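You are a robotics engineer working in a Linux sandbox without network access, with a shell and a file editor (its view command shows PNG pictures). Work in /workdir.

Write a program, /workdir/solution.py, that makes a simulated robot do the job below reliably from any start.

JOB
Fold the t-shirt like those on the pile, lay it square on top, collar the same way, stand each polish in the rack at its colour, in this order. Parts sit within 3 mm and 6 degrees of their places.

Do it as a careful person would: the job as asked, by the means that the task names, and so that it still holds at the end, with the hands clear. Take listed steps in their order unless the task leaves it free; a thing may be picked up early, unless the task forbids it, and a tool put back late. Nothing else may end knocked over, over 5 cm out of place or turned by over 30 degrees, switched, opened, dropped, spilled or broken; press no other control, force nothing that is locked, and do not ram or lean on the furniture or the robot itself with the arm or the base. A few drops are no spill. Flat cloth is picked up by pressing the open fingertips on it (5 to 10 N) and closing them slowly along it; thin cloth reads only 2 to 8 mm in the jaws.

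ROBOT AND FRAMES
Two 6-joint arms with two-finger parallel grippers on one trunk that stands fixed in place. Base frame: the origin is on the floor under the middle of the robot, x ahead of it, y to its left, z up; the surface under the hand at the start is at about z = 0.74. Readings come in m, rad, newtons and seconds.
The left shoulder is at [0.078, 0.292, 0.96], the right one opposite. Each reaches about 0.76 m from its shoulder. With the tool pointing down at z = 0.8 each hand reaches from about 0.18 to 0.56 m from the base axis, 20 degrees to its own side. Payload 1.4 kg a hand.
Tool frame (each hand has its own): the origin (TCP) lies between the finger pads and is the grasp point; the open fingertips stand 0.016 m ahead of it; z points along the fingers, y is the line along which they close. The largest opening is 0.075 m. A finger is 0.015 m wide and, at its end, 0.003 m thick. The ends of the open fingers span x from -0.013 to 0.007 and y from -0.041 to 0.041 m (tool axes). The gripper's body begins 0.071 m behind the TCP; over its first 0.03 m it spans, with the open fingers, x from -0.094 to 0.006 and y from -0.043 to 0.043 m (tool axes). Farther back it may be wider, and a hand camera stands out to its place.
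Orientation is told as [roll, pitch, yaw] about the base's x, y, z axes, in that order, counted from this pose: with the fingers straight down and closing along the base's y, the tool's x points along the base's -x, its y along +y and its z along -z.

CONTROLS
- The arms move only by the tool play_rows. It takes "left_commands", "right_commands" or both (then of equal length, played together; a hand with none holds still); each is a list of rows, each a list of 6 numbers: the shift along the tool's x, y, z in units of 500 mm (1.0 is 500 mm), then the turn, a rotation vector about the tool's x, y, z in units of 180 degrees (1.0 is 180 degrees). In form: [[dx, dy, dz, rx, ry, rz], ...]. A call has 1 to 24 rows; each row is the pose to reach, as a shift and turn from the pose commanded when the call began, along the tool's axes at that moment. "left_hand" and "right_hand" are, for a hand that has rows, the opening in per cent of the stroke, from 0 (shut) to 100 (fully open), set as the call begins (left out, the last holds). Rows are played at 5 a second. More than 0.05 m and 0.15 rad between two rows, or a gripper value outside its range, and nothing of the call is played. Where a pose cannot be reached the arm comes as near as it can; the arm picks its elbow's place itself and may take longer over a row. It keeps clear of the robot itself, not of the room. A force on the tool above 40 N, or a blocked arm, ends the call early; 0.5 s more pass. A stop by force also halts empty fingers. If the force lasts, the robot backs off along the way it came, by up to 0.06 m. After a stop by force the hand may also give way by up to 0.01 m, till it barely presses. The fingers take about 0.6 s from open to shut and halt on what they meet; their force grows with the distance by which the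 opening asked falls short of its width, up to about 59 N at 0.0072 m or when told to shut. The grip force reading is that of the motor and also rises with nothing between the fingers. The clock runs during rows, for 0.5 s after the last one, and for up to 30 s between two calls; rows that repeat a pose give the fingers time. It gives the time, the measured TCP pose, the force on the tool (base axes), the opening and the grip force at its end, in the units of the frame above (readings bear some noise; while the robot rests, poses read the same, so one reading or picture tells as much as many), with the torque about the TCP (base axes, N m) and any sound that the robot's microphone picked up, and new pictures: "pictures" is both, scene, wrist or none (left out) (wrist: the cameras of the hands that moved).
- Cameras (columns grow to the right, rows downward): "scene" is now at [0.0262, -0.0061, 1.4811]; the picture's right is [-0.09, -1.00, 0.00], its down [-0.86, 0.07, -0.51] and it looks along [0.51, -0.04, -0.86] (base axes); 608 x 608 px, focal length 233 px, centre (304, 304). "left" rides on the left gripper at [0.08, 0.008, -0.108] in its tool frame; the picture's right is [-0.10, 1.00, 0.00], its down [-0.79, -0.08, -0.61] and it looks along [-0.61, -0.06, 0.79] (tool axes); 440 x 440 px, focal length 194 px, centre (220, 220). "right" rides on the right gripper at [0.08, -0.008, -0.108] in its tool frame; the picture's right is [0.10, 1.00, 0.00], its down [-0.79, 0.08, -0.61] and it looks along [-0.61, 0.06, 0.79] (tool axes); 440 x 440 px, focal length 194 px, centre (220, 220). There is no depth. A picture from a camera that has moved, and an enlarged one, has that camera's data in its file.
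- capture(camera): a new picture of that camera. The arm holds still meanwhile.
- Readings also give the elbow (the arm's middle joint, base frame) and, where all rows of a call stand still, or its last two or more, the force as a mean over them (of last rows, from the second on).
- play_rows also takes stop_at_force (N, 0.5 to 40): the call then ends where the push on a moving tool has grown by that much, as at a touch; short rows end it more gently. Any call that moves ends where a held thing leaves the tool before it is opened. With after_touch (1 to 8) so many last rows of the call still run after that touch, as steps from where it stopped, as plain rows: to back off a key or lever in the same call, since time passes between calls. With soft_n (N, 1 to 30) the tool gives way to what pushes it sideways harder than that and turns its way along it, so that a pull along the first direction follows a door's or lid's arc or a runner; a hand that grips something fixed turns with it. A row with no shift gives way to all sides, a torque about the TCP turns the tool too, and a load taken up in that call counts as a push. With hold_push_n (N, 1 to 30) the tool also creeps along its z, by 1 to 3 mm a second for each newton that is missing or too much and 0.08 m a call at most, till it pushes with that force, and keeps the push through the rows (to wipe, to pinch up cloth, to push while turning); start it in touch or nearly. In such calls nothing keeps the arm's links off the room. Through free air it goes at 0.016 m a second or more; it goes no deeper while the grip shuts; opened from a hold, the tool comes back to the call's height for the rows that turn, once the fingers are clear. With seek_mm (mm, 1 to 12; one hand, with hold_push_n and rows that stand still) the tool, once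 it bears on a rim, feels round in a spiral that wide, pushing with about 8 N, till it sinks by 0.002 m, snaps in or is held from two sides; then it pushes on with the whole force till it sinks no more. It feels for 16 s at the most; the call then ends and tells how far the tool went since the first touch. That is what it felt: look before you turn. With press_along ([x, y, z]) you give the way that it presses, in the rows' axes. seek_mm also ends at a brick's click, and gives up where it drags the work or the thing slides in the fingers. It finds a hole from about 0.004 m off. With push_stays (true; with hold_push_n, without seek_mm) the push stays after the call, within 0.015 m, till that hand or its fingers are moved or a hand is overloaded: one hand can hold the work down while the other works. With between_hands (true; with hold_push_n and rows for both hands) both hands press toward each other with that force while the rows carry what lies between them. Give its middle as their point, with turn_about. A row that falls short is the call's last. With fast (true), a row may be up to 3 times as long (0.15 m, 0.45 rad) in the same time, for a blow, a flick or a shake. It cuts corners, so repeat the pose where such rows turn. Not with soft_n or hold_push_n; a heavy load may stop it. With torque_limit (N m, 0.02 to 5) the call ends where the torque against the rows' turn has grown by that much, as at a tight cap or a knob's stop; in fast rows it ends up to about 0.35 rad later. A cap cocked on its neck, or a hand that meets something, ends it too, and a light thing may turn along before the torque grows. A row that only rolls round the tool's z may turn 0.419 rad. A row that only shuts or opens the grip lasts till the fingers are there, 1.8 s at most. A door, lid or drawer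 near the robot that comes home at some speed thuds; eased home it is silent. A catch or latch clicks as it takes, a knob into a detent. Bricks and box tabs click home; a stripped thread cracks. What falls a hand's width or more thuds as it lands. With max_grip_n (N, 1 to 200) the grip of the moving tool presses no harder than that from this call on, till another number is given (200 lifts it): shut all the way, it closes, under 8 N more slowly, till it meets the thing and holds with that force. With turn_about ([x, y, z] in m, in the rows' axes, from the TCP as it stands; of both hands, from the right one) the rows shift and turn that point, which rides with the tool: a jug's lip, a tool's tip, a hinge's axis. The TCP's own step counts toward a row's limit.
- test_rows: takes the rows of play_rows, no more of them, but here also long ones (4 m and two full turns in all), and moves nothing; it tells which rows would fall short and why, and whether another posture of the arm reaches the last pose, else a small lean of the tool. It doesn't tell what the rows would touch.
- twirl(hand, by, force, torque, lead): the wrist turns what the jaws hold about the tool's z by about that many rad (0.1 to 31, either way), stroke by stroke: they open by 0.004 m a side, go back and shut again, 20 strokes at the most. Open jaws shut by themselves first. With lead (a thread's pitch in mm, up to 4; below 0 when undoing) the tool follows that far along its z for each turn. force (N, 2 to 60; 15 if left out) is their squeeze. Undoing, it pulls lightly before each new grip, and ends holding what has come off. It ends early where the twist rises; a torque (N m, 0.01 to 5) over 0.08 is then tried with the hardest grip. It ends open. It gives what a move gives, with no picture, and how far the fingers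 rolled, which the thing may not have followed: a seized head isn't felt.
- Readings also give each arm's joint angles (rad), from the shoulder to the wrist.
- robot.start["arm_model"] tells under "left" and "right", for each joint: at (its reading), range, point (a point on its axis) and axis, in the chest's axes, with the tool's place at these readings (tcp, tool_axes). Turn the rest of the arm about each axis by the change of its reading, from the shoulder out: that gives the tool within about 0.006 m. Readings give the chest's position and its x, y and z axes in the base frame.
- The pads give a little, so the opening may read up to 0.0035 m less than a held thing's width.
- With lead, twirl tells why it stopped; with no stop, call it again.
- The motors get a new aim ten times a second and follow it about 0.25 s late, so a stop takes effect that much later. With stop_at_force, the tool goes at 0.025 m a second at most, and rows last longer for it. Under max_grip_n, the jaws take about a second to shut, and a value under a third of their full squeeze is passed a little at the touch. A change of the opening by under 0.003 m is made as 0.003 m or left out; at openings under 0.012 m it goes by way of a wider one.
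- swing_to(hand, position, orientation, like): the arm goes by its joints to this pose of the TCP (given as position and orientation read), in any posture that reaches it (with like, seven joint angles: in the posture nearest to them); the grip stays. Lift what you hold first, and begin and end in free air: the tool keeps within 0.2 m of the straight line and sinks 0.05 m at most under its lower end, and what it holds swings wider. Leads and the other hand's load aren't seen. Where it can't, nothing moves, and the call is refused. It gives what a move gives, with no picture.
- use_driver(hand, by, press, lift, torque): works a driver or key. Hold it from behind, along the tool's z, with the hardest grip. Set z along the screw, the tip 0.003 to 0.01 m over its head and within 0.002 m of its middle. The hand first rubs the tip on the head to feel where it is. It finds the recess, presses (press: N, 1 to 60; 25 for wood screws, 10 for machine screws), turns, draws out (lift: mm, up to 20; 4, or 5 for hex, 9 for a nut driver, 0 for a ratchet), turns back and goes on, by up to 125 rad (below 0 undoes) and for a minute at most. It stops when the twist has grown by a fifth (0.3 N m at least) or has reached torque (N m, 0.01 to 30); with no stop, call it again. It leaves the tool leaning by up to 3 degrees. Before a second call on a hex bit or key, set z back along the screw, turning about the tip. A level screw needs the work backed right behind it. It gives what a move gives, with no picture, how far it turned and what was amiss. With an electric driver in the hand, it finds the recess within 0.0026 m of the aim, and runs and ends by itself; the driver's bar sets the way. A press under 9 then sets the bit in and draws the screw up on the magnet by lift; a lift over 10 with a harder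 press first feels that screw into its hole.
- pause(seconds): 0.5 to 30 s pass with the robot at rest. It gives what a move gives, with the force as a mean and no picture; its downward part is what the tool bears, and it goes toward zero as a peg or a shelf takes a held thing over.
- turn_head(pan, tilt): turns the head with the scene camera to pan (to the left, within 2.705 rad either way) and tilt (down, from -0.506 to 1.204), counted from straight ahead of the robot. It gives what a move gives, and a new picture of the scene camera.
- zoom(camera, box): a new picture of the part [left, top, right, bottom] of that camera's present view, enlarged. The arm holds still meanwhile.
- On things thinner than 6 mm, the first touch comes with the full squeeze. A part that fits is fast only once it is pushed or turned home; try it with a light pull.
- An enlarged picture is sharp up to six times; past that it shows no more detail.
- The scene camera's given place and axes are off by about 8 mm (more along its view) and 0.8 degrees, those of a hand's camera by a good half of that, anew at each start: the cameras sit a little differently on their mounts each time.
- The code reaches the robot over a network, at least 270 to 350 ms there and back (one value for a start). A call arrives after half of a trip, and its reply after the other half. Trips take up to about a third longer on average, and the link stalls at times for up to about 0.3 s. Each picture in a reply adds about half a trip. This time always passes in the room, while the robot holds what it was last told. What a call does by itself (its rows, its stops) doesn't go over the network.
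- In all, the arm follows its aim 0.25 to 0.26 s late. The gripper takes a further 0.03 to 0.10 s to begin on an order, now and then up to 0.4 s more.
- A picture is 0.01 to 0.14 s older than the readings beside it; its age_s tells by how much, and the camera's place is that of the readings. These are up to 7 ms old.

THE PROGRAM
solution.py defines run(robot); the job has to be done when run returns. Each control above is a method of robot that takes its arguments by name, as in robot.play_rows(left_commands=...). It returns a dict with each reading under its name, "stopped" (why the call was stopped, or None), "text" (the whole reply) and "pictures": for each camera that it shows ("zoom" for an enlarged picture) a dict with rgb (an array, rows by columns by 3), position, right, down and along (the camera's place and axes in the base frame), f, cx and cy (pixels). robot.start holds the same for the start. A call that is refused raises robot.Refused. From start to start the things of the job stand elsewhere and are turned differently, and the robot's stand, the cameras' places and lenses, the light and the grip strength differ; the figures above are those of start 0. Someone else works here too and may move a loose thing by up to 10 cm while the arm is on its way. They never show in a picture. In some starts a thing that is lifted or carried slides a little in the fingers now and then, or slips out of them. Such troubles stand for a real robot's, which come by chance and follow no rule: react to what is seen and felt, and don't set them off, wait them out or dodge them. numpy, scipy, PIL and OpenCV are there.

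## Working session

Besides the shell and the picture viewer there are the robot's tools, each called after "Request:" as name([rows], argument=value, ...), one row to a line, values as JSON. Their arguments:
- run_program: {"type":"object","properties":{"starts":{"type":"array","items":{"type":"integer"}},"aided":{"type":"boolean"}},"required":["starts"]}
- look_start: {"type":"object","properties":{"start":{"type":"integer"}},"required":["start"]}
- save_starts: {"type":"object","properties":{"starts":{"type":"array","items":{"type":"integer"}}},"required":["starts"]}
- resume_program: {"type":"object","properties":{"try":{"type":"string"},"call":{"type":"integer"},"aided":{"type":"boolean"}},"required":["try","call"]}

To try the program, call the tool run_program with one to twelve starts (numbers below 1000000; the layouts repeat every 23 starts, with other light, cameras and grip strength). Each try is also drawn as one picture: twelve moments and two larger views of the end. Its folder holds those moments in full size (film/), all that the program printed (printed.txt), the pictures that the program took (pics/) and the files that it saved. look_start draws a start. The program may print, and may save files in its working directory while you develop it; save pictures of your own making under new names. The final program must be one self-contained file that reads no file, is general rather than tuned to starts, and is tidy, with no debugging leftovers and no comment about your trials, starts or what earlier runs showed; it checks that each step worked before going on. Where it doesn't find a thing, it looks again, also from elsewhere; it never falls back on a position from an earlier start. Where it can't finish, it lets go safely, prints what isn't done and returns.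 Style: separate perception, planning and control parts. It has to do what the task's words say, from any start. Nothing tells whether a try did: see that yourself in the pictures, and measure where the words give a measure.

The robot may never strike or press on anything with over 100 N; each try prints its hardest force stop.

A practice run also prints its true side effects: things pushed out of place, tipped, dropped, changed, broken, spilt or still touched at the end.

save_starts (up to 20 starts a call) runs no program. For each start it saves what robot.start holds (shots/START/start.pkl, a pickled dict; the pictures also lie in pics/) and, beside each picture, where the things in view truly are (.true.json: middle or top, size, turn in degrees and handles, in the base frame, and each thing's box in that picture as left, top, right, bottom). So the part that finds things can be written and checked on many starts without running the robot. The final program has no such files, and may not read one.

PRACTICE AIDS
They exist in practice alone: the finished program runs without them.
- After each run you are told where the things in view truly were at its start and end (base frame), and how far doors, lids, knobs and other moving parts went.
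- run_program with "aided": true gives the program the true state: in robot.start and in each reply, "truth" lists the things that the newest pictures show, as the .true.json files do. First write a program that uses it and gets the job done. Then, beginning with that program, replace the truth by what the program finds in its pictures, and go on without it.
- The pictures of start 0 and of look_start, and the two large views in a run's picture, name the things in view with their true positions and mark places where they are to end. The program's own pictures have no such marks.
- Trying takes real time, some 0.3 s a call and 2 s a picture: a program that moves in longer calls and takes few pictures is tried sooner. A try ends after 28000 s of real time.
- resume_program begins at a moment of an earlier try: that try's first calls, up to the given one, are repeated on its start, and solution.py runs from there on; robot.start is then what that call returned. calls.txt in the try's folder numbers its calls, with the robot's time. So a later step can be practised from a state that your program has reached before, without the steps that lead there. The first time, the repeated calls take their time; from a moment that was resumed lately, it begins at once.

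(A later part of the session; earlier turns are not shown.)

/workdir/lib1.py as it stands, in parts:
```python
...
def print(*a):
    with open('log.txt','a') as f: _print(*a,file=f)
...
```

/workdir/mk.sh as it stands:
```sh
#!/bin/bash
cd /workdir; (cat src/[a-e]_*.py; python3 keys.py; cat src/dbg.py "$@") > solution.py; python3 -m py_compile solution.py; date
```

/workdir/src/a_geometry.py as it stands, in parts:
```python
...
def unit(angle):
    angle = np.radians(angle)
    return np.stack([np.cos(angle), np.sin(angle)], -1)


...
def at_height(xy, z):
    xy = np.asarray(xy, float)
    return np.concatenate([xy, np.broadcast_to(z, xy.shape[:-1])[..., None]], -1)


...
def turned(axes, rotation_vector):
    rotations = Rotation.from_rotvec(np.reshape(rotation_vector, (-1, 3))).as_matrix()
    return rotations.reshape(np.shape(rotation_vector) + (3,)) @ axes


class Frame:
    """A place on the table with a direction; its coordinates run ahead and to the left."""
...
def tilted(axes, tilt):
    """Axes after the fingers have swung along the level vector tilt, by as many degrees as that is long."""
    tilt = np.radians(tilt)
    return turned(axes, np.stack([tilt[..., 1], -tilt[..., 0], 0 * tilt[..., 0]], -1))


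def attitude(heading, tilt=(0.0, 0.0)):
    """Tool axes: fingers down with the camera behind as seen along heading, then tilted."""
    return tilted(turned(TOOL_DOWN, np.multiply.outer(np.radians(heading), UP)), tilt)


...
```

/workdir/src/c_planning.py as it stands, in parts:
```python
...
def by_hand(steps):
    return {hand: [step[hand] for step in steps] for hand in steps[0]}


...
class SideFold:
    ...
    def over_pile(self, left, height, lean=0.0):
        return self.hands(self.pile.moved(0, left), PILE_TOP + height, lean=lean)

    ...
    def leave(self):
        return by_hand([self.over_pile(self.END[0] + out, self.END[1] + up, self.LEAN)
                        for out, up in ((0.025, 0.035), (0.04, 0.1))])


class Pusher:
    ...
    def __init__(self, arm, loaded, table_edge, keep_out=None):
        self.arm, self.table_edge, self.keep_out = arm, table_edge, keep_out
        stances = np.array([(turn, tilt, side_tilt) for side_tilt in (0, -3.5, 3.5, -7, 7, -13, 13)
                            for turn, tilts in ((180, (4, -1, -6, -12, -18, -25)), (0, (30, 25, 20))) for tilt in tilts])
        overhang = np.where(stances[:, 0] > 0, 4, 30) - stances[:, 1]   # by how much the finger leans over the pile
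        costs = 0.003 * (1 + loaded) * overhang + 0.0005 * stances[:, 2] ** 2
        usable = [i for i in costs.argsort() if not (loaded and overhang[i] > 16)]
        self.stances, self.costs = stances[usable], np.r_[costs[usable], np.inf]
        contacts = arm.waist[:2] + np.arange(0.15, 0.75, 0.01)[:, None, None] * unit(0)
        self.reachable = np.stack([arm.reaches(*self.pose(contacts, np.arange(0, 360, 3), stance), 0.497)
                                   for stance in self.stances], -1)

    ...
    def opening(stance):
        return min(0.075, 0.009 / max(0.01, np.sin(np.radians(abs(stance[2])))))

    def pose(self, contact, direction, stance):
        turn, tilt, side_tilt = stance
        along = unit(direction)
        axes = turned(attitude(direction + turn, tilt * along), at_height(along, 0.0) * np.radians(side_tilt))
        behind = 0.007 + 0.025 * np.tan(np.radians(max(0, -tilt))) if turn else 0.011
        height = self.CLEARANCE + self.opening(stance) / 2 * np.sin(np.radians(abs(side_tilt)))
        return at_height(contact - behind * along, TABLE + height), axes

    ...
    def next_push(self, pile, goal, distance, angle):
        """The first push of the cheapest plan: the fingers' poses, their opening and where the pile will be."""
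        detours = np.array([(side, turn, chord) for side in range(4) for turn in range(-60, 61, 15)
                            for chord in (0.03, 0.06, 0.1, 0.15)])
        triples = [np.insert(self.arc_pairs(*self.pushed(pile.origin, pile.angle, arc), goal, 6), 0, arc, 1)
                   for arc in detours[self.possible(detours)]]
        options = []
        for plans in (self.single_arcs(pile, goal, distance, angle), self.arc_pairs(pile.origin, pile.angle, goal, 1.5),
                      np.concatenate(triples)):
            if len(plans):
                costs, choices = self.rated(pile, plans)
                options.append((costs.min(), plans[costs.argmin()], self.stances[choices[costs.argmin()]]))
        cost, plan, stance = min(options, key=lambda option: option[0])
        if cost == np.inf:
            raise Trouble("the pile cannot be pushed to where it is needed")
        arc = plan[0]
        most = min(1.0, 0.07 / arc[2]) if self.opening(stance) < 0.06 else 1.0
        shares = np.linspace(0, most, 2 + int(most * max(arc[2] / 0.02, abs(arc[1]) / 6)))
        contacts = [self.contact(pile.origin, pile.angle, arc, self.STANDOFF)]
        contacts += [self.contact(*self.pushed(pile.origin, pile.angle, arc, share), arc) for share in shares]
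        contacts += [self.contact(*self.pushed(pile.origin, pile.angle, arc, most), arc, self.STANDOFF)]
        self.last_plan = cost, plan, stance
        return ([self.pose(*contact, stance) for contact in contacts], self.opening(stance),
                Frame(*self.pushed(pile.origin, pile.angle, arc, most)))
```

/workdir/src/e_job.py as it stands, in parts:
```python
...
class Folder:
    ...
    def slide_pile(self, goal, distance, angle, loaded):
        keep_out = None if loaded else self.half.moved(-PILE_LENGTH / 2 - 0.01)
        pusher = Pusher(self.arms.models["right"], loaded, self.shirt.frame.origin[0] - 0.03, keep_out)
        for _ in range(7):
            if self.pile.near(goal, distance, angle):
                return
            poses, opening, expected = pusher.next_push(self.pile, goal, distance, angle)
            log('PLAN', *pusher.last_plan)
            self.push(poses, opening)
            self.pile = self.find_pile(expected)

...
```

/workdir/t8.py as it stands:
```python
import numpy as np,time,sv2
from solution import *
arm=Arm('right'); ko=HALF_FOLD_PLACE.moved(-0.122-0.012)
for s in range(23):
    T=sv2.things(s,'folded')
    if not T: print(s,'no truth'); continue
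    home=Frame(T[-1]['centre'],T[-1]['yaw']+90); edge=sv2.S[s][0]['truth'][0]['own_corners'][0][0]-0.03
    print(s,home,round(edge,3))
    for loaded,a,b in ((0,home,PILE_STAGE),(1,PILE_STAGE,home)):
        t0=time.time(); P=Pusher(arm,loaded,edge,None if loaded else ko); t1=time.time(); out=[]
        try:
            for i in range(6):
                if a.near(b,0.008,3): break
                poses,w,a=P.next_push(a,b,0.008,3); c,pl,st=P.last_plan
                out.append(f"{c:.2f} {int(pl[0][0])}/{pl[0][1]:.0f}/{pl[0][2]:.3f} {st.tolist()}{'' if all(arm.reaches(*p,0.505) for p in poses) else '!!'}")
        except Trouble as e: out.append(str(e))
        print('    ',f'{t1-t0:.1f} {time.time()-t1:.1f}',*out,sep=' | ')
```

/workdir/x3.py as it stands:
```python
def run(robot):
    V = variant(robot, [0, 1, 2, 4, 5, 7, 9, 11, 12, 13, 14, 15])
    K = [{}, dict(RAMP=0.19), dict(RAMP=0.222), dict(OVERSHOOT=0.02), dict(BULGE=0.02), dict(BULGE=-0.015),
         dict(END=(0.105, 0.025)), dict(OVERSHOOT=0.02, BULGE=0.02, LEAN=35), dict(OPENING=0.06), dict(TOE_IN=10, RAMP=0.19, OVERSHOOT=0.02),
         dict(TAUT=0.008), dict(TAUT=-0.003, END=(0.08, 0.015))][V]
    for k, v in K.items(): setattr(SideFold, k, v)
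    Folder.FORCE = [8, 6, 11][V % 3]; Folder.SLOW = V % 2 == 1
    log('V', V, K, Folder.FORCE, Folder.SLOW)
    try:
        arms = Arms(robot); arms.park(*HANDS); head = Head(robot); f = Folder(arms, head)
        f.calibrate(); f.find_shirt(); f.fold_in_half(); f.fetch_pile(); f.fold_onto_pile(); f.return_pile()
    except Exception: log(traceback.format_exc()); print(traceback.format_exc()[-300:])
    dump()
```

View /workdir/m.png

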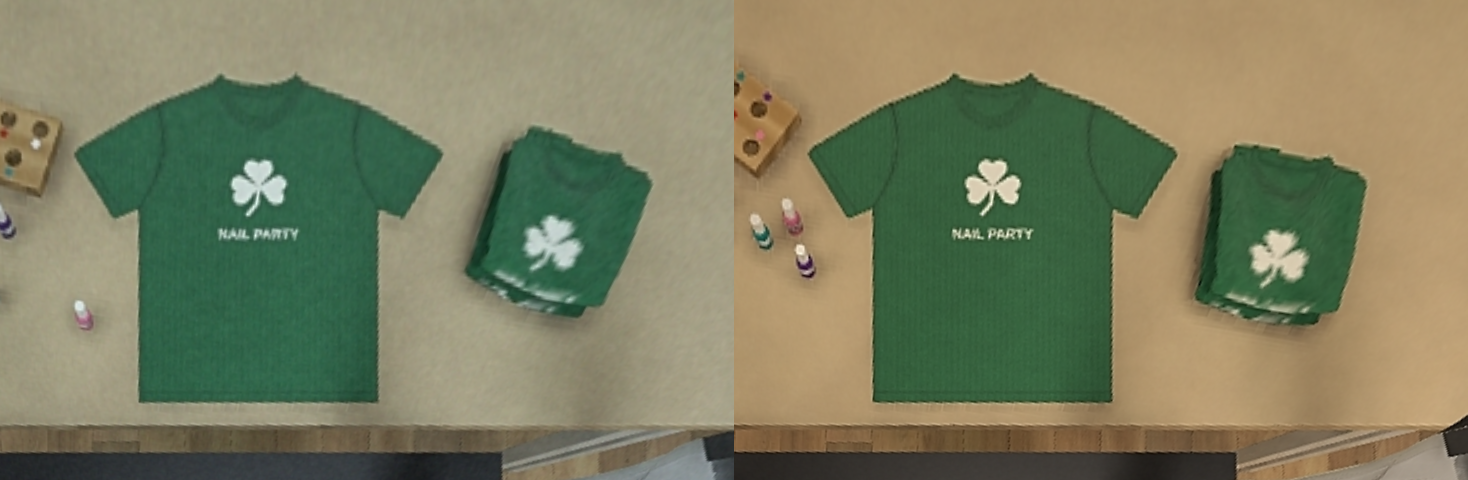

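```bash
cd /workdir; for r in runs/019_start{0,46,47,93,92} runs/018_start{0,46,47}; do echo $r; grep -E "^(PILE|PLAN)" $r/log.txt | sed 's/np.float64//g; s/array//g' | cut -c1-200; done
```

```text
runs/019_start0
PILE [([0.473, -0.563, 0.75], 3.0), ([0.472, -0.57, 0.771], 5.0)]
PILE [([0.473, -0.563, 0.75], 3.0), ([0.472, -0.57, 0.771], 5.0)]
PLAN [(1, -8, 0.095), (2, -60, 0.101)] -> (([ 0.4699, -0.4746]), (-2.5)) tool (-32, 180, -7)
PILE [([0.473, -0.506, 0.75], -3.0), ([0.477, -0.489, 0.771], -2.0)]
PLAN [(2, -58, 0.101)] -> (([ 0.3836, -0.4223]), (-60.0)) tool (-32, 180, 7)
PILE [([0.366, -0.472, 0.75], -29.0), ([0.352, -0.448, 0.771], -37.0)]
PILE [([0.366, -0.472, 0.75], -29.0), ([0.352, -0.448, 0.771], -37.0)]
PLAN [(0, 33, 0.136), (3, 32, 0.055)] -> (([ 0.4825, -0.5161]), (-27.0)) tool (22, 0, -7)
PILE [([0.443, -0.55, 0.75], -7.0), ([0.46, -0.553, 0.771], -7.0)]
PLAN [(3, 30, 0.055)] -> (([ 0.4712, -0.5698]), (3.1999999999999993)) tool (5, 180, 0)
PILE [([0.442, -0.558, 0.75], 1.0), ([0.457, -0.564, 0.771], 0.0)]
runs/019_start46
PILE [([0.473, -0.563, 0.75], 3.0), ([0.472, -0.57, 0.771], 5.0)]
PILE [([0.473, -0.563, 0.75], 3.0), ([0.472, -0.57, 0.771], 5.0)]
PLAN [(1, -8, 0.095), (2, -60, 0.101)] -> (([ 0.4699, -0.4746]), (-2.5)) tool (-32, 180, -7)
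PILE [([0.471, -0.505, 0.75], -3.0), ([0.473, -0.489, 0.771], -1.0)]
PLAN [(2, -58, 0.101)] -> (([ 0.3836, -0.4223]), (-60.0)) tool (-32, 180, 7)
PILE [([0.367, -0.472, 0.75], -27.0), ([0.352, -0.449, 0.771], -37.0)]
PILE [([0.367, -0.472, 0.75], -27.0), ([0.352, -0.449, 0.771], -37.0)]
PLAN [(0, 33, 0.136), (3, 32, 0.055)] -> (([ 0.4825, -0.5161]), (-27.0)) tool (22, 0, -7)
PILE [([0.444, -0.547, 0.75], -6.0), ([0.457, -0.544, 0.771], -6.0)]
PLAN [(3, 30, 0.055)] -> (([ 0.4712, -0.5698]), (3.1999999999999993)) tool (5, 180, 0)
PILE [([0.441, -0.556, 0.75], 0.0), ([0.454, -0.557, 0.771], 0.0)]
runs/019_start47
PILE [([0.423, -0.569, 0.75], -15.0), ([0.425, -0.569, 0.771], -12.0)]
PILE [([0.423, -0.569, 0.75], -15.0), ([0.425, -0.569, 0.771], -12.0)]
PLAN [(1, -36, 0.057), (2, -15, 0.121)] -> (([ 0.4535, -0.5197]), (-48.0)) tool (0, 180, 0)
PILE [([0.45, -0.525, 0.75], -43.0), ([0.453, -0.525, 0.771], -43.0)]
PLAN [(2, -12, 0.121)] -> (([ 0.3824, -0.4219]), (-60.0)) tool (-32, 180, 0)
PILE [([0.429, -0.491, 0.75], -51.0), ([0.414, -0.435, 0.771], -63.0)]
PILE [([0.429, -0.491, 0.75], -51.0), ([0.414, -0.435, 0.771], -63.0)]
PLAN [(0, 12, 0.121), (3, 36, 0.057)] -> (([ 0.4535, -0.5197]), (-48.0)) tool (28, 0, -7)
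PILE [([0.449, -0.514, 0.75], -46.0), ([0.477, -0.5, 0.771], -46.0)]
PLAN [(3, 34, 0.057)] -> (([ 0.4242, -0.5685]), (-13.799999999999997)) tool (5, 180, 0)
PILE [([0.417, -0.559, 0.75], -20.0), ([0.423, -0.555, 0.771], -18.0)]
runs/019_start93
PILE [([0.423, -0.569, 0.75], -15.0), ([0.425, -0.569, 0.771], -12.0)]
PILE [([0.423, -0.569, 0.75], -15.0), ([0.425, -0.569, 0.771], -12.0)]
PLAN [(1, -36, 0.057), (2, -15, 0.121)] -> (([ 0.4535, -0.5197]), (-48.0)) tool (0, 180, 0)
PILE [([0.45, -0.526, 0.75], -43.0), ([0.454, -0.526, 0.771], -43.0)]
PLAN [(2, -12, 0.121)] -> (([ 0.3824, -0.4219]), (-60.0)) tool (-32, 180, 0)
PILE [([0.428, -0.487, 0.75], -52.0), ([0.415, -0.436, 0.771], -63.0)]
PILE [([0.428, -0.487, 0.75], -52.0), ([0.415, -0.436, 0.771], -63.0)]
PLAN [(0, 12, 0.121), (3, 36, 0.057)] -> (([ 0.4535, -0.5197]), (-48.0)) tool (28, 0, -7)
PILE [([0.434, -0.493, 0.75], -51.0), ([0.468, -0.49, 0.771], -50.0)]
PLAN [(3, 34, 0.057)] -> (([ 0.4242, -0.5685]), (-13.799999999999997)) tool (5, 180, 0)
PILE [([0.396, -0.553, 0.75], -20.0), ([0.413, -0.553, 0.771], -20.0)]
runs/019_start92
PILE [([0.473, -0.563, 0.75], 3.0), ([0.472, -0.57, 0.771], 5.0)]
PILE [([0.473, -0.563, 0.75], 3.0), ([0.472, -0.57, 0.771], 5.0)]
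PLAN [(1, -8, 0.095), (2, -60, 0.101)] -> (([ 0.4699, -0.4746]), (-2.5)) tool (-32, 180, -7)
PILE [([0.472, -0.507, 0.75], -3.0), ([0.475, -0.491, 0.771], -2.0)]
PLAN [(2, -58, 0.101)] -> (([ 0.3836, -0.4223]), (-60.0)) tool (-32, 180, 7)
PILE [([0.367, -0.476, 0.75], -30.0), ([0.355, -0.451, 0.771], -39.0)]
PILE [([0.367, -0.476, 0.75], -30.0), ([0.355, -0.451, 0.771], -39.0)]
PLAN [(0, 33, 0.136), (3, 32, 0.055)] -> (([ 0.4825, -0.5161]), (-27.0)) tool (22, 0, -7)
PILE [([0.4, -0.532, 0.75], -19.0), ([0.42, -0.541, 0.771], -21.0)]
PLAN [(3, 30, 0.055)] -> (([ 0.4712, -0.5698]), (3.1999999999999993)) tool (5, 180, 0)
PILE [([0.394, -0.568, 0.75], -9.0), ([0.416, -0.568, 0.771], -10.0)]
runs/018_start0
PILE [([0.473, -0.563, 0.75], 3.0), ([0.472, -0.57, 0.771], 5.0)]
PILE [([0.475, -0.511, 0.75], -3.0), ([0.482, -0.502, 0.771], -3.0)]
PILE [([0.473, -0.564, 0.75], -14.0), ([0.479, -0.558, 0.771], -15.0)]
PILE [([0.481, -0.565, 0.75], -14.0), ([0.487, -0.559, 0.771], -15.0)]
PILE [([0.464, -0.566, 0.75], -12.0), ([0.446, -0.56, 0.771], -8.0)]
runs/018_start46
PILE [([0.473, -0.563, 0.75], 3.0), ([0.472, -0.57, 0.771], 5.0)]
PILE [([0.489, -0.534, 0.75], -13.0), ([0.495, -0.527, 0.771], -13.0)]
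PILE [([0.464, -0.555, 0.75], -26.0), ([0.469, -0.561, 0.771], -27.0)]
PILE [([0.466, -0.556, 0.75], -26.0), ([0.471, -0.562, 0.771], -27.0)]
PILE [([0.439, -0.564, 0.75], -17.0), ([0.431, -0.567, 0.771], -12.0)]
runs/018_start47
PILE [([0.423, -0.569, 0.75], -15.0), ([0.425, -0.569, 0.771], -12.0)]
PILE [([0.433, -0.539, 0.75], -23.0), ([0.435, -0.539, 0.771], -24.0)]
PILE [([0.405, -0.578, 0.75], -15.0), ([0.407, -0.573, 0.771], -15.0)]
PILE [([0.44, -0.576, 0.75], -17.0), ([0.444, -0.572, 0.771], -17.0)]
PILE [([0.421, -0.57, 0.75], -9.0), ([0.411, -0.562, 0.771], -6.0)]
```

```bash
cd /workdir; python3 - <<'EOF'
s=open('src/c_planning.py').read()
s=s.replace("for side_tilt in (0, -3.5, 3.5, -7, 7, -13, 13)\n","for side_tilt in (0, -4, 4, -8, 8, -13, 13, -19, 19, -26, 26)\n")
s=s.replace("costs = 0.003 * (1 + loaded) * overhang + 0.0005 * stances[:, 2] ** 2","costs = 0.00015 * (1 + 3 * loaded) * overhang * (overhang + 6) + 0.0003 * stances[:, 2] ** 2")
s=s.replace('''        along = unit(direction)
        axes = turned(attitude(direction + turn, tilt * along), at_height(along, 0.0) * np.radians(side_tilt))
''','''        along = unit(direction)
        tilts = [tilt * along, side_tilt * unit(direction + 90)][::-1 if turn else 1]
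        axes = tilted(attitude(direction + turn, tilts[0]), tilts[1])
''')
s=s.replace("most = min(1.0, 0.07 / arc[2]) if self.opening(stance) < 0.06 else 1.0","most = min(1.0, 3.5 * self.opening(stance) / arc[2])")
s=s.replace("0.009 / max(0.01","0.01 / max(0.01")
open('src/c_planning.py','w').write(s)
s=open('t8.py').read()
s=s.replace("""    if not T: print(s,'no truth'); continue
    home=Frame(T[-1]['centre'],T[-1]['yaw']+90);""","""    home=Frame(T[-1]['centre'],T[-1]['yaw']+90) if T else {9:Frame((0.5245,-0.5805),-19.3),14:Frame((0.5082,-0.5621),-9.7)}[s];""").replace("range(6)","range(9)").replace("{st.tolist()}","{st.astype(int).tolist()}").replace("f'{t1-t0:.1f} {time.time()-t1:.1f}',","")
open('t8.py','w').write(s)
EOF
./mk.sh x3.py; python3 t8.py | sed 's/, /,/g'
```

```text
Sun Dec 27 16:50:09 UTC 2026
0 F(0.4720,-0.5700,5.0) 0.234
     | 0.67 1/40/0.186 [180,-25,-19] | 0.39 1/18/0.079 [180,-18,-4] | 0.14 0/34/0.058 [180,4,0]
     | 0.41 2/-36/0.059 [180,4,0] | 0.27 3/-39/0.185 [0,30,0]
1 F(0.4250,-0.5690,-12.0) 0.184
     | 0.51 1/52/0.163 [180,-12,-13] | 0.23 1/0/0.010 [180,-1,0] | 0.15 0/42/0.068 [180,4,0]
     | 0.41 2/-42/0.068 [180,4,0]!! | 0.25 3/-50/0.165 [0,30,0]
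2 F(0.4170,-0.5610,-3.0) 0.234
     | 0.50 1/36/0.153 [180,-12,-13] | 0.16 0/47/0.075 [180,4,0]
     | 0.40 2/-48/0.078 [180,4,0]!! | 0.23 3/-35/0.150 [180,4,0]
3 F(0.4400,-0.5970,-6.0) 0.234
     | 0.64 1/45/0.196 [180,-25,-13] | 0.30 1/9/0.041 [180,-6,-8] | 0.15 0/41/0.068 [180,4,0]
     | 0.44 2/-44/0.067 [180,4,0]!! | 0.28 3/-43/0.197 [0,30,0]
4 F(0.4320,-0.6160,-15.0) 0.184
     | 0.66 1/56/0.212 [180,-18,-19] | 0.45 1/27/0.108 [180,-18,-8] | 0.15 0/40/0.068 [180,4,0]
     | 0.46 2/-42/0.066 [180,4,0]!! | 0.30 3/-53/0.213 [0,30,0]
5 F(0.4550,-0.5780,-29.0) 0.184
     | 0.53 1/87/0.199 [180,-12,-13] | 0.33 1/20/0.047 [180,-18,-4] | 0.11 0/22/0.038 [180,4,0]
     | 0.54 2/-30/0.060 [180,4,0] | 0.40 3/-72/0.195 [0,30,0] | 0.10 1/-7/0.016 [180,4,-8]
6 F(0.4000,-0.5620,-18.0) 0.184
     | 0.46 1/52/0.150 [180,-1,-13] | 0.16 0/46/0.075 [180,4,0]
     | 0.40 2/-48/0.074 [180,4,0]!! | 0.24 3/-50/0.151 [180,4,0]
7 F(0.4060,-0.5630,23.0) 0.184
     | 0.55 1/0/0.138 [180,-25,0] | 0.20 0/57/0.108 [180,4,0]
     | 0.40 2/-58/0.109 [180,4,0] | 0.20 3/0/0.137 [0,30,0]
8 F(0.4370,-0.6200,2.0) 0.234
     | 0.82 1/30/0.213 [180,-25,-26] | 0.49 1/18/0.135 [180,-18,-8] | 0.17 0/49/0.078 [180,4,0]
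     | 0.46 2/-50/0.081 [180,4,0]!! | 0.29 3/-29/0.212 [0,30,0]
9 F(0.5245,-0.5805,-19.3) 0.234
     | 0.79 1/93/0.241 [180,-25,-26] | 0.70 1/62/0.172 [180,-25,-26] | 0.52 1/33/0.095 [180,-25,-19] | 0.08 0/7/0.016 [180,4,0]
     | 0.54 2/-30/0.060 [180,4,0] | 0.40 3/-52/0.185 [0,30,0]!! | 0.12 0/-17/0.050 [0,30,0]
10 F(0.4460,-0.4910,8.0) 0.234
     | 0.43 1/40/0.106 [180,-12,-13] | 0.13 0/32/0.053 [180,4,0]
     | 0.32 2/-33/0.053 [180,4,0] | 0.19 3/-39/0.105 [0,30,0]
11 F(0.4820,-0.5740,31.0) 0.184
     | 0.90 2/30/0.060 [180,-12,13] | 0.65 0/62/0.191 [180,-12,-19] | 0.53 0/0/0.158 [180,-12,-13] | 0.19 1/-12/0.030 [180,-18,4]
     | 0.42 2/-48/0.074 [180,4,0]!! | 0.25 3/-1/0.192 [0,30,0]
12 F(0.4020,-0.5610,2.0) 0.184
     | 0.50 1/24/0.145 [180,-18,-4] | 0.18 0/54/0.087 [180,4,0]
     | 0.40 2/-56/0.088 [180,4,0]!! | 0.22 3/-23/0.144 [180,4,0]
13 F(0.4340,-0.4880,4.0) 0.234
     | 0.39 1/44/0.094 [180,-12,-8] | 0.14 0/33/0.059 [180,4,0]
     | 0.32 2/-36/0.056 [180,4,0] | 0.18 3/-40/0.096 [0,30,0]
14 F(0.5082,-0.5621,-9.7) 0.234
     | 0.67 1/75/0.210 [180,-25,-19] | 0.55 1/38/0.108 [180,-25,-19] | 0.10 0/14/0.029 [180,4,0]
     | 0.51 2/-30/0.060 [180,4,0] | 0.37 3/-50/0.174 [0,30,0]!! | 0.10 0/-10/0.034 [0,30,0]
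15 F(0.4100,-0.5410,-13.0) 0.184
     | 0.44 1/51/0.131 [180,-1,-13] | 0.16 0/42/0.073 [180,4,0]
     | 0.38 2/-45/0.070 [180,4,0]!! | 0.22 3/-48/0.133 [180,4,0]
16 F(0.3930,-0.5300,-12.0) 0.184
     | 0.40 1/44/0.114 [180,-1,-8] | 0.17 0/49/0.081 [180,4,0]
     | 0.37 2/-51/0.080 [180,4,0]!! | 0.20 3/-41/0.115 [180,4,0]
17 F(0.4800,-0.5700,2.0) 0.234
     | 0.75 1/-18/0.106 [180,-25,-8] | 0.40 1/96/0.137 [180,-18,-13]
     | 0.41 2/-32/0.054 [180,4,0] | 0.28 3/-47/0.190 [0,30,0]
18 F(0.4180,-0.5420,4.0) 0.184
     | 0.48 1/28/0.134 [180,-18,-4] | 0.17 0/48/0.077 [180,4,0]
     | 0.38 2/-50/0.077 [180,4,0]!! | 0.21 3/-27/0.134 [180,4,0]
19 F(0.4450,-0.5460,10.0) 0.234
     | 0.55 1/28/0.149 [180,-25,-8] | 0.15 0/42/0.069 [180,4,0]
     | 0.38 2/-44/0.069 [180,4,0]!! | 0.23 3/-27/0.149 [0,30,0]
20 F(0.3970,-0.5370,4.0) 0.184
     | 0.43 1/21/0.121 [180,-12,-4] | 0.18 0/55/0.086 [180,4,0]
     | 0.37 2/-36/0.126 [180,4,0] | 0.17 3/-41/0.081 [0,30,0]
21 F(0.3520,-0.5040,-1.0) 0.184
     | 0.35 1/15/0.072 [180,4,0] | 0.21 0/66/0.111 [180,4,0]
     | 0.35 2/-54/0.134 [180,4,0] | 0.12 3/-27/0.046 [180,4,0]
22 F(0.4440,-0.5560,-4.0) 0.184
     | 0.54 1/48/0.160 [180,-18,-13] | 0.15 0/37/0.064 [180,4,0]
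     | 0.39 2/-39/0.061 [180,4,0]!! | 0.25 3/-45/0.162 [0,30,0]
```

```bash
cd /workdir; python3 - <<'EOF'
s=open('src/c_planning.py').read()
s=s.replace('''        return by_hand([self.over_pile(self.END[0] + out, self.END[1] + up, self.LEAN)
                        for out, up in ((0.025, 0.035), (0.04, 0.1))])''','''        return by_hand([self.over_pile(self.END[0] + out, self.END[1] + up, lean)
                        for out, up, lean in ((0.022, 0.035, self.LEAN), (0.025, 0.1, 0))])''')
open('src/c_planning.py','w').write(s)
s=open('src/e_job.py').read()
s=s.replace("range(7)","range(9)")
open('src/e_job.py','w').write(s)
EOF
./mk.sh x3.py; python3 fake.py 9 14 | cut -c1-150 | tail -20
```

```text
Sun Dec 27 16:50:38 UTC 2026
start 9
  t 178.2 right 3 (array([ 0.317, -0.219,  0.762]), array([ 0.15,  0.36,  0.1 ,  2.78, -0.24, -0.27, -0.89]), np.float64(0.828))
  t 182.5 right 4 (array([ 0.3  , -0.225,  0.736]), array([ 0.15,  0.36,  0.22,  2.8 , -0.32, -0.27, -0.88]), np.float64(0.808))
  t 184.2 right 5 (array([ 0.369, -0.238,  0.743]), array([ 0.19,  0.24,  0.32,  2.61, -0.3 , -0.26, -0.86]), np.float64(0.809))
  time 210
start 14
  t 169.5 right 3 (array([ 0.297, -0.287,  0.757]), array([ 0.17,  0.24,  0.11,  2.73, -0.02, -0.42, -0.88]), np.float64(0.824))
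  t 173.4 right 3 (array([ 0.286, -0.287,  0.735]), array([ 0.16,  0.24,  0.21,  2.75, -0.11, -0.4 , -0.88]), np.float64(0.807))
  t 174.9 right 4 (array([ 0.331, -0.311,  0.742]), array([ 0.19,  0.11,  0.27,  2.63, -0.12, -0.39, -0.79]), np.float64(0.809))
  time 197
```

Request:
run_program(starts=[0,1,2,4,5,7,9,11,12,13,14,15], aided=true)

```text
start 0: the program ran to its end; ended at 145 s after 61 calls; force stops 0; side effects: tee pile was pushed out of place; picture: runs/023_start0/film.png
truly, at the start (base frame, m): green t-shirt middle [0.524, -0.14, 0.742], its own corners (two of the hem, then the upper outer ends) [[0.264, 0.042, 0.742], [0.264, -0.322, 0.743], [0.651, -0.415, 0.743], [0.651, 0.134, 0.743]], the middle of its top edge [0.748, -0.14, 0.742], 100% lying open; party rack middle [0.665, 0.279, 0.75], turned -38.0 degrees; party polish middle [0.597, 0.154, 0.766], turned -81.0 degrees; party polish middle [0.514, 0.343, 0.766], turned 145.0 degrees; party polish middle [0.514, 0.15, 0.766], turned -52.0 degrees; party polish middle [0.415, 0.123, 0.766], turned -143.0 degrees; party polish middle [0.452, 0.228, 0.766], turned 179.0 degrees
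truly, at the end (base frame, m): green t-shirt middle [0.509, -0.063, 0.75], its own corners (two of the hem, then the upper outer ends) [[0.381, 0.011, 0.742], [0.688, -0.061, 0.741], [0.681, -0.119, 0.741], [0.322, 0.051, 0.741]], the middle of its top edge [0.561, 0.068, 0.742], 52% lying open; party rack middle [0.665, 0.279, 0.75], turned -38.0 degrees; party polish middle [0.597, 0.154, 0.766], turned -81.0 degrees; party polish middle [0.514, 0.343, 0.766], turned 145.0 degrees; party polish middle [0.514, 0.15, 0.766], turned -52.0 degrees; party polish middle [0.415, 0.123, 0.766], turned -143.0 degrees; party polish middle [0.452, 0.228, 0.766], turned 179.0 degrees; folded green t-shirt middle [0.379, -0.399, 0.771], turned -40.0 degrees; folded green t-shirt middle [0.388, -0.411, 0.75], turned -49.0 degrees
 0.01)]})
    ~~~~~~~~~~~~~~~~^^^^^^^^^^^^^^^^^^^^^^^^^^^^^^^^^^^^^^^^^^^^^^^^^^^^^^^^^^^^^^^^^^^^^^^^^^^^^^^^^^^^^^^^^^^^^^^^^^^^^^
  File "solution.py", line 839, in travel
    raise Trouble("an arm could not get to where it was sent")
<run_path>.Trouble: an arm could not get to where it was sent

start 1: the program ran to its end; ended at 423 s after 163 calls; force stops 2, the hardest at 40 N; side effects: none; picture: runs/023_start1/film.png
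truly, at the start (base frame, m): green t-shirt middle [0.474, -0.14, 0.742], its own corners (two of the hem, then the upper outer ends) [[0.214, 0.042, 0.742], [0.214, -0.322, 0.743], [0.601, -0.415, 0.743], [0.601, 0.134, 0.743]], the middle of its top edge [0.698, -0.14, 0.742], 100% lying open; party rack middle [0.635, 0.263, 0.75], turned -119.0 degrees; party polish middle [0.43, 0.134, 0.766], turned -119.0 degrees; party polish middle [0.46, 0.405, 0.766], turned -133.0 degrees; party polish middle [0.395, 0.313, 0.766], turned 53.0 degrees; party polish middle [0.4, 0.182, 0.766], turned -104.0 degrees; party polish middle [0.423, 0.23, 0.766], turned 84.0 degrees
truly, at the end (base frame, m): green t-shirt middle [0.4, -0.547, 0.795], its own corners (two of the hem, then the upper outer ends) [[0.509, -0.552, 0.783], [0.477, -0.627, 0.783], [0.434, -0.521, 0.787], [0.425, -0.596, 0.791]], the middle of its top edge [0.507, -0.611, 0.79], 28% lying open; party rack middle [0.635, 0.263, 0.75], turned -119.0 degrees; party polish middle [0.43, 0.134, 0.766], turned -119.0 degrees; party polish middle [0.46, 0.405, 0.766], turned -133.0 degrees; party polish middle [0.395, 0.313, 0.766], turned 53.0 degrees; party polish middle [0.4, 0.182, 0.766], turned -104.0 degrees; party polish middle [0.423, 0.23, 0.766], turned 84.0 degrees; folded green t-shirt middle [0.408, -0.558, 0.771], turned -112.0 degrees; folded green t-shirt middle [0.415, -0.558, 0.75], turned -108.0 degrees

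start 2: the program ran to its end; ended at 269 s after 115 calls; force stops 1, the hardest at 40 N; side effects: tee pile was pushed out of place; picture: runs/023_start2/film.png
truly, at the start (base frame, m): green t-shirt middle [0.524, -0.14, 0.742], its own corners (two of the hem, then the upper outer ends) [[0.264, 0.042, 0.742], [0.264, -0.322, 0.743], [0.651, -0.414, 0.743], [0.651, 0.134, 0.743]], the middle of its top edge [0.748, -0.14, 0.742], 100% lying open; party rack middle [0.618, 0.291, 0.75], turned 122.0 degrees; party polish middle [0.403, 0.13, 0.766], turned -125.0 degrees; party polish middle [0.461, 0.252, 0.766], turned -101.0 degrees; party polish middle [0.411, 0.31, 0.766], turned 132.0 degrees; party polish middle [0.454, 0.127, 0.766], turned 166.0 degrees; party polish middle [0.298, 0.149, 0.766], turned 95.0 degrees
truly, at the end (base frame, m): green t-shirt middle [0.332, -0.486, 0.799], its own corners (two of the hem, then the upper outer ends) [[0.293, -0.527, 0.764], [0.369, -0.347, 0.783], [0.47, -0.424, 0.785], [0.282, -0.535, 0.77]], the middle of its top edge [0.265, -0.475, 0.794], 20% lying open; party rack middle [0.618, 0.291, 0.75], turned 122.0 degrees; party polish middle [0.403, 0.13, 0.766], turned -125.0 degrees; party polish middle [0.461, 0.252, 0.766], turned -101.0 degrees; party polish middle [0.411, 0.31, 0.766], turned 132.0 degrees; party polish middle [0.454, 0.127, 0.766], turned 166.0 degrees; party polish middle [0.298, 0.149, 0.766], turned 95.0 degrees; folded green t-shirt middle [0.391, -0.432, 0.771], turned -41.0 degrees; folded green t-shirt middle [0.398, -0.434, 0.75], turned -46.0 degrees
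~^^^^^^^^^^^^^^^^^^^^^^^^^^^^^^^^^^
  File "solution.py", line 969, in slide_pile
    self.pile = self.find_pile(expected)
                ~~~~~~~~~~~~~~^^^^^^^^^^
  File "solution.py", line 946, in find_pile
    raise Trouble("the pile is not in sight")
<run_path>.Trouble: the pile is not in sight

start 4: the program ran to its end; ended at 397 s after 168 calls; force stops 2, the hardest at 40 N; side effects: none; picture: runs/023_start4/film.png
truly, at the start (base frame, m): green t-shirt middle [0.474, -0.19, 0.742], its own corners (two of the hem, then the upper outer ends) [[0.214, -0.008, 0.742], [0.214, -0.372, 0.743], [0.601, -0.465, 0.743], [0.601, 0.084, 0.743]], the middle of its top edge [0.698, -0.19, 0.742], 100% lying open; party rack middle [0.582, 0.183, 0.75], turned -103.0 degrees; party polish middle [0.456, 0.105, 0.766], turned 20.0 degrees; party polish middle [0.439, 0.251, 0.766], turned 99.0 degrees; party polish middle [0.379, 0.299, 0.766], turned -127.0 degrees; party polish middle [0.391, 0.199, 0.766], turned 173.0 degrees; party polish middle [0.296, 0.147, 0.766], turned 142.0 degrees
truly, at the end (base frame, m): green t-shirt middle [0.412, -0.593, 0.796], its own corners (two of the hem, then the upper outer ends) [[0.49, -0.601, 0.789], [0.467, -0.665, 0.786], [0.424, -0.575, 0.782], [0.461, -0.635, 0.794]], the middle of its top edge [0.525, -0.659, 0.773], 29% lying open; party rack middle [0.582, 0.183, 0.75], turned -103.0 degrees; party polish middle [0.456, 0.105, 0.766], turned 20.0 degrees; party polish middle [0.439, 0.251, 0.766], turned 99.0 degrees; party polish middle [0.379, 0.299, 0.766], turned -127.0 degrees; party polish middle [0.391, 0.199, 0.766], turned 173.0 degrees; party polish middle [0.296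, 0.147, 0.766], turned 142.0 degrees; folded green t-shirt middle [0.41, -0.597, 0.771], turned -113.0 degrees; folded green t-shirt middle [0.417, -0.601, 0.75], turned -111.0 degrees

start 5: the program ran to its end; ended at 323 s after 139 calls; force stops 2, the hardest at 40 N; side effects: none; picture: runs/023_start5/film.png
truly, at the start (base frame, m): green t-shirt middle [0.474, -0.14, 0.742], its own corners (two of the hem, then the upper outer ends) [[0.214, 0.042, 0.742], [0.214, -0.322, 0.743], [0.601, -0.415, 0.743], [0.601, 0.134, 0.743]], the middle of its top edge [0.698, -0.14, 0.742], 100% lying open; party rack middle [0.706, 0.308, 0.75], turned 113.0 degrees; party polish middle [0.354, 0.146, 0.766], turned -64.0 degrees; party polish middle [0.568, 0.283, 0.766], turned 169.0 degrees; party polish middle [0.23, 0.141, 0.766], turned 128.0 degrees; party polish middle [0.492, 0.351, 0.766], turned 132.0 degrees; party polish middle [0.48, 0.203, 0.766], turned 23.0 degrees
truly, at the end (base frame, m): green t-shirt middle [0.439, -0.552, 0.79], its own corners (two of the hem, then the upper outer ends) [[0.54, -0.551, 0.783], [0.504, -0.645, 0.783], [0.465, -0.547, 0.783], [0.505, -0.544, 0.783]], the middle of its top edge [0.547, -0.616, 0.783], 31% lying open; party rack middle [0.706, 0.308, 0.75], turned 113.0 degrees; party polish middle [0.354, 0.146, 0.766], turned -64.0 degrees; party polish middle [0.568, 0.283, 0.766], turned 169.0 degrees; party polish middle [0.23, 0.141, 0.766], turned 128.0 degrees; party polish middle [0.492, 0.351, 0.766], turned 132.0 degrees; party polish middle [0.48, 0.203, 0.766], turned 23.0 degrees; folded green t-shirt middle [0.449, -0.559, 0.75], turned -114.0 degrees; folded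 green t-shirt middle [0.448, -0.572, 0.771], turned -115.0 degrees
 0.01)]})
    ~~~~~~~~~~~~~~~~^^^^^^^^^^^^^^^^^^^^^^^^^^^^^^^^^^^^^^^^^^^^^^^^^^^^^^^^^^^^^^^^^^^^^^^^^^^^^^^^^^^^^^^^^^^^^^^^^^^^^^
  File "solution.py", line 839, in travel
    raise Trouble("an arm could not get to where it was sent")
<run_path>.Trouble: an arm could not get to where it was sent

start 7: the program ran to its end; ended at 309 s after 133 calls; force stops 0; side effects: none; picture: runs/023_start7/film.png
truly, at the start (base frame, m): green t-shirt middle [0.474, -0.14, 0.742], its own corners (two of the hem, then the upper outer ends) [[0.214, 0.042, 0.742], [0.214, -0.322, 0.743], [0.601, -0.415, 0.743], [0.601, 0.134, 0.743]], the middle of its top edge [0.698, -0.14, 0.742], 100% lying open; party rack middle [0.586, 0.323, 0.75], turned -94.0 degrees; party polish middle [0.423, 0.164, 0.766], turned -18.0 degrees; party polish middle [0.482, 0.243, 0.766], turned -123.0 degrees; party polish middle [0.269, 0.148, 0.766], turned 21.0 degrees; party polish middle [0.353, 0.166, 0.766], turned -58.0 degrees; party polish middle [0.32, 0.108, 0.766], turned -174.0 degrees
truly, at the end (base frame, m): green t-shirt middle [0.388, -0.562, 0.795], its own corners (two of the hem, then the upper outer ends) [[0.477, -0.479, 0.783], [0.493, -0.564, 0.783], [0.39, -0.532, 0.783], [0.436, -0.543, 0.794]], the middle of its top edge [0.505, -0.531, 0.786], 28% lying open; party rack middle [0.586, 0.323, 0.75], turned -94.0 degrees; party polish middle [0.423, 0.164, 0.766], turned -18.0 degrees; party polish middle [0.482, 0.243, 0.766], turned -123.0 degrees; party polish middle [0.269, 0.148, 0.766], turned 21.0 degrees; party polish middle [0.353, 0.166, 0.766],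 turned -58.0 degrees; party polish middle [0.32, 0.108, 0.766], turned -174.0 degrees; folded green t-shirt middle [0.398, -0.558, 0.771], turned -72.0 degrees; folded green t-shirt middle [0.401, -0.551, 0.75], turned -67.0 degrees

start 9: the program ran to its end; ended at 184 s after 74 calls; force stops 0; side effects: tee pile was pushed out of place; tee pile was pushed out of place; picture: runs/023_start9/film.png
truly, at the start (base frame, m): green t-shirt middle [0.524, -0.14, 0.742], its own corners (two of the hem, then the upper outer ends) [[0.264, 0.042, 0.742], [0.264, -0.322, 0.743], [0.651, -0.415, 0.743], [0.651, 0.134, 0.743]], the middle of its top edge [0.748, -0.14, 0.742], 100% lying open; party rack middle [0.65, 0.244, 0.75], turned -108.0 degrees; party polish middle [0.386, 0.123, 0.766], turned -107.0 degrees; party polish middle [0.456, 0.318, 0.766], turned 63.0 degrees; party polish middle [0.354, 0.316, 0.766], turned -3.0 degrees; party polish middle [0.526, 0.242, 0.766], turned 148.0 degrees; party polish middle [0.423, 0.267, 0.766], turned 16.0 degrees
truly, at the end (base frame, m): green t-shirt middle [0.649, -0.074, 0.762], its own corners (two of the hem, then the upper outer ends) [[0.723, -0.144, 0.742], [0.7, -0.046, 0.753], [0.657, -0.13, 0.741], [0.641, -0.019, 0.741]], the middle of its top edge [0.728, -0.016, 0.782], 22% lying open; party rack middle [0.65, 0.244, 0.75], turned -108.0 degrees; party polish middle [0.386, 0.123, 0.766], turned -107.0 degrees; party polish middle [0.456, 0.318, 0.766], turned 63.0 degrees; party polish middle [0.354, 0.316, 0.766], turned -3.0 degrees; party polish middle [0.526, 0.242, 0.766], turned 148.0 degrees; party polish middle [0.423, 0.267, 0.766], turned 16.0 degrees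; folded green t-shirt middle [0.421, -0.363, 0.763], turned -5.0 degrees
 == "left" else 0.495)
                  ~~~~~~~~~~~~~~~~~~~~~~~~~^^^^^^^^^^^^^^^^^^^^^^^^^^^^^^^^^^^^^^^^^^^^^^^^^
  File "solution.py", line 234, in nearest
    raise Trouble(f"the {self.hand} hand cannot reach {np.round(place, 2)}")
<run_path>.Trouble: the left hand cannot reach [0.8  0.05 0.74]

start 11: the program ran to its end; ended at 422 s after 169 calls; force stops 1, the hardest at 40 N; side effects: none; picture: runs/023_start11/film.png
truly, at the start (base frame, m): green t-shirt middle [0.474, -0.14, 0.742], its own corners (two of the hem, then the upper outer ends) [[0.214, 0.042, 0.742], [0.214, -0.322, 0.743], [0.601, -0.415, 0.743], [0.601, 0.134, 0.743]], the middle of its top edge [0.698, -0.14, 0.742], 100% lying open; party rack middle [0.578, 0.295, 0.75], turned -33.0 degrees; party polish middle [0.42, 0.113, 0.766], turned -82.0 degrees; party polish middle [0.444, 0.299, 0.766], turned -147.0 degrees; party polish middle [0.265, 0.218, 0.766], turned 102.0 degrees; party polish middle [0.353, 0.131, 0.766], turned -52.0 degrees; party polish middle [0.225, 0.142, 0.766], turned -95.0 degrees
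truly, at the end (base frame, m): green t-shirt middle [0.463, -0.569, 0.792], its own corners (two of the hem, then the upper outer ends) [[0.528, -0.475, 0.783], [0.581, -0.566, 0.783], [0.475, -0.539, 0.783], [0.499, -0.544, 0.784]], the middle of its top edge [0.573, -0.512, 0.783], 31% lying open; party rack middle [0.578, 0.295, 0.75], turned -33.0 degrees; party polish middle [0.42, 0.113, 0.766], turned -82.0 degrees; party polish middle [0.444, 0.299, 0.766], turned -147.0 degrees; party polish middle [0.265, 0.218, 0.766], turned 102.0 degrees; party polish middle [0.353, 0.131, 0.766], turned -52.0 degrees; party polish middle [0.225, 0.142, 0.766], turned -95.0 degrees; folded green t-shirt middle [0.475, -0.575, 0.771], turned -59.0 degrees; folded green t-shirt middle [0.471, -0.555, 0.75], turned -59.0 degrees

start 12: the program ran to its end; ended at 274 s after 116 calls; force stops 0; side effects: none; picture: runs/023_start12/film.png
truly, at the start (base frame, m): green t-shirt middle [0.474, -0.14, 0.742], its own corners (two of the hem, then the upper outer ends) [[0.214, 0.042, 0.742], [0.214, -0.322, 0.743], [0.601, -0.415, 0.743], [0.601, 0.134, 0.743]], the middle of its top edge [0.698, -0.14, 0.742], 100% lying open; party rack middle [0.578, 0.24, 0.75], turned -70.0 degrees; party polish middle [0.351, 0.175, 0.766], turned -170.0 degrees; party polish middle [0.365, 0.271, 0.766], turned -148.0 degrees; party polish middle [0.305, 0.34, 0.766], turned 134.0 degrees; party polish middle [0.303, 0.128, 0.766], turned 121.0 degrees; party polish middle [0.313, 0.225, 0.766], turned -105.0 degrees
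truly, at the end (base frame, m): green t-shirt middle [0.337, -0.567, 0.795], its own corners (two of the hem, then the upper outer ends) [[0.252, -0.611, 0.786], [0.354, -0.544, 0.792], [0.365, -0.53, 0.783], [0.404, -0.594, 0.793]], the middle of its top edge [0.477, -0.585, 0.783], 30% lying open; party rack middle [0.578, 0.24, 0.75], turned -70.0 degrees; party polish middle [0.351, 0.175, 0.766], turned -170.0 degrees; party polish middle [0.365, 0.271, 0.766], turned -148.0 degrees; party polish middle [0.305, 0.34, 0.766], turned 134.0 degrees; party polish middle [0.303, 0.128, 0.766], turned 121.0 degrees; party polish middle [0.313, 0.225, 0.766], turned -105.0 degrees; folded green t-shirt middle [0.378, -0.556, 0.771], turned -98.0 degrees; folded green t-shirt middle [0.421, -0.549, 0.75], turned -89.0 degrees

start 13: the program ran to its end; ended at 256 s after 102 calls; force stops 0; side effects: tee pile was pushed out of place; party tee is still touched; picture: runs/023_start13/film.png
truly, at the start (base frame, m): green t-shirt middle [0.524, -0.09, 0.742], its own corners (two of the hem, then the upper outer ends) [[0.264, 0.092, 0.742], [0.264, -0.272, 0.743], [0.651, -0.365, 0.743], [0.651, 0.184, 0.743]], the middle of its top edge [0.748, -0.09, 0.742], 100% lying open; party rack middle [0.623, 0.299, 0.75], turned -89.0 degrees; party polish middle [0.451, 0.164, 0.766], turned -11.0 degrees; party polish middle [0.374, 0.321, 0.766], turned -5.0 degrees; party polish middle [0.273, 0.249, 0.766], turned -89.0 degrees; party polish middle [0.504, 0.214, 0.766], turned -139.0 degrees; party polish middle [0.379, 0.194, 0.766], turned -70.0 degrees
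truly, at the end (base frame, m): green t-shirt middle [0.336, -0.34, 1.055], its own corners (two of the hem, then the upper outer ends) [[0.328, -0.246, 1.112], [0.336, -0.249, 0.907], [0.359, -0.352, 0.818], [0.318, -0.273, 1.042]], the middle of its top edge [0.382, -0.237, 1.062], 10% lying open; party rack middle [0.623, 0.299, 0.75], turned -89.0 degrees; party polish middle [0.451, 0.164, 0.766], turned -11.0 degrees; party polish middle [0.374, 0.321, 0.766], turned -5.0 degrees; party polish middle [0.273, 0.249, 0.766], turned -89.0 degrees; party polish middle [0.379, 0.194, 0.766], turned -70.0 degrees; folded green t-shirt middle [0.418, -0.346, 0.771], turned -14.0 degrees; folded green t-shirt middle [0.426, -0.35, 0.75], turned -23.0 degrees
 "left" else 0.495)
                  ~~~~~~~~~~~~~~~~~~~~~~~~~^^^^^^^^^^^^^^^^^^^^^^^^^^^^^^^^^^^^^^^^^^^^^^^^^
  File "solution.py", line 234, in nearest
    raise Trouble(f"the {self.hand} hand cannot reach {np.round(place, 2)}")
<run_path>.Trouble: the left hand cannot reach [ 0.56 -0.29  0.95]

start 14: the program ran to its end; ended at 255 s after 105 calls; force stops 2, the hardest at 40 N; side effects: tee pile was pushed out of place; party tee is still touched; picture: runs/023_start14/film.png
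truly, at the start (base frame, m): green t-shirt middle [0.524, -0.14, 0.742], its own corners (two of the hem, then the upper outer ends) [[0.264, 0.042, 0.742], [0.264, -0.322, 0.743], [0.651, -0.414, 0.743], [0.651, 0.134, 0.743]], the middle of its top edge [0.748, -0.14, 0.742], 100% lying open; party rack middle [0.691, 0.243, 0.75], turned 53.0 degrees; party polish middle [0.53, 0.161, 0.766], turned -1.0 degrees; party polish middle [0.564, 0.279, 0.766], turned 105.0 degrees; party polish middle [0.502, 0.3, 0.766], turned 22.0 degrees; party polish middle [0.465, 0.142, 0.766], turned -83.0 degrees; party polish middle [0.509, 0.206, 0.766], turned -61.0 degrees
truly, at the end (base frame, m): green t-shirt middle [0.644, -0.098, 0.761], its own corners (two of the hem, then the upper outer ends) [[0.677, -0.205, 0.742], [0.716, -0.069, 0.758], [0.671, -0.101, 0.749], [0.625, -0.043, 0.741]], the middle of its top edge [0.74, -0.016, 0.753], 18% lying open; party rack middle [0.691, 0.243, 0.75], turned 53.0 degrees; party polish middle [0.53, 0.161, 0.766], turned -1.0 degrees; party polish middle [0.564, 0.279, 0.766], turned 105.0 degrees; party polish middle [0.502, 0.3, 0.766], turned 22.0 degrees; party polish middle [0.465, 0.142, 0.766], turned -83.0 degrees; party polish middle [0.509, 0.206, 0.766], turned -61.0 degrees; folded green t-shirt middle [0.592, -0.472, 0.771], turned -114.0 degrees; folded green t-shirt middle [0.587, -0.486, 0.75], turned -122.0 degrees
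 "left" else 0.495)
                  ~~~~~~~~~~~~~~~~~~~~~~~~~^^^^^^^^^^^^^^^^^^^^^^^^^^^^^^^^^^^^^^^^^^^^^^^^^
  File "solution.py", line 234, in nearest
    raise Trouble(f"the {self.hand} hand cannot reach {np.round(place, 2)}")
<run_path>.Trouble: the left hand cannot reach [ 0.68 -0.16  1.16]

start 15: the program ran to its end; ended at 357 s after 152 calls; force stops 1, the hardest at 40 N; side effects: tee pile was pushed out of place; picture: runs/023_start15/film.png
truly, at the start (base frame, m): green t-shirt middle [0.474, -0.14, 0.742], its own corners (two of the hem, then the upper outer ends) [[0.214, 0.042, 0.742], [0.214, -0.322, 0.743], [0.601, -0.415, 0.743], [0.601, 0.134, 0.743]], the middle of its top edge [0.698, -0.14, 0.742], 100% lying open; party rack middle [0.579, 0.227, 0.75], turned -97.0 degrees; party polish middle [0.422, 0.255, 0.766], turned 177.0 degrees; party polish middle [0.442, 0.306, 0.766], turned -138.0 degrees; party polish middle [0.339, 0.347, 0.766], turned -35.0 degrees; party polish middle [0.438, 0.191, 0.766], turned 56.0 degrees; party polish middle [0.345, 0.108, 0.766], turned -134.0 degrees
truly, at the end (base frame, m): green t-shirt middle [0.428, -0.469, 0.794], its own corners (two of the hem, then the upper outer ends) [[0.551, -0.499, 0.783], [0.469, -0.565, 0.783], [0.472, -0.46, 0.783], [0.442, -0.492, 0.793]], the middle of its top edge [0.5, -0.565, 0.795], 29% lying open; party rack middle [0.579, 0.227, 0.75], turned -97.0 degrees; party polish middle [0.422, 0.255, 0.766], turned 177.0 degrees; party polish middle [0.442, 0.306, 0.766], turned -138.0 degrees; party polish middle [0.339, 0.347, 0.766], turned -35.0 degrees; party polish middle [0.438, 0.191, 0.766], turned 56.0 degrees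; party polish middle [0.345, 0.108, 0.766], turned -134.0 degrees; folded green t-shirt middle [0.44, -0.48, 0.771], turned -137.0 degrees; folded green t-shirt middle [0.444, -0.484, 0.75], turned -135.0 degrees
```

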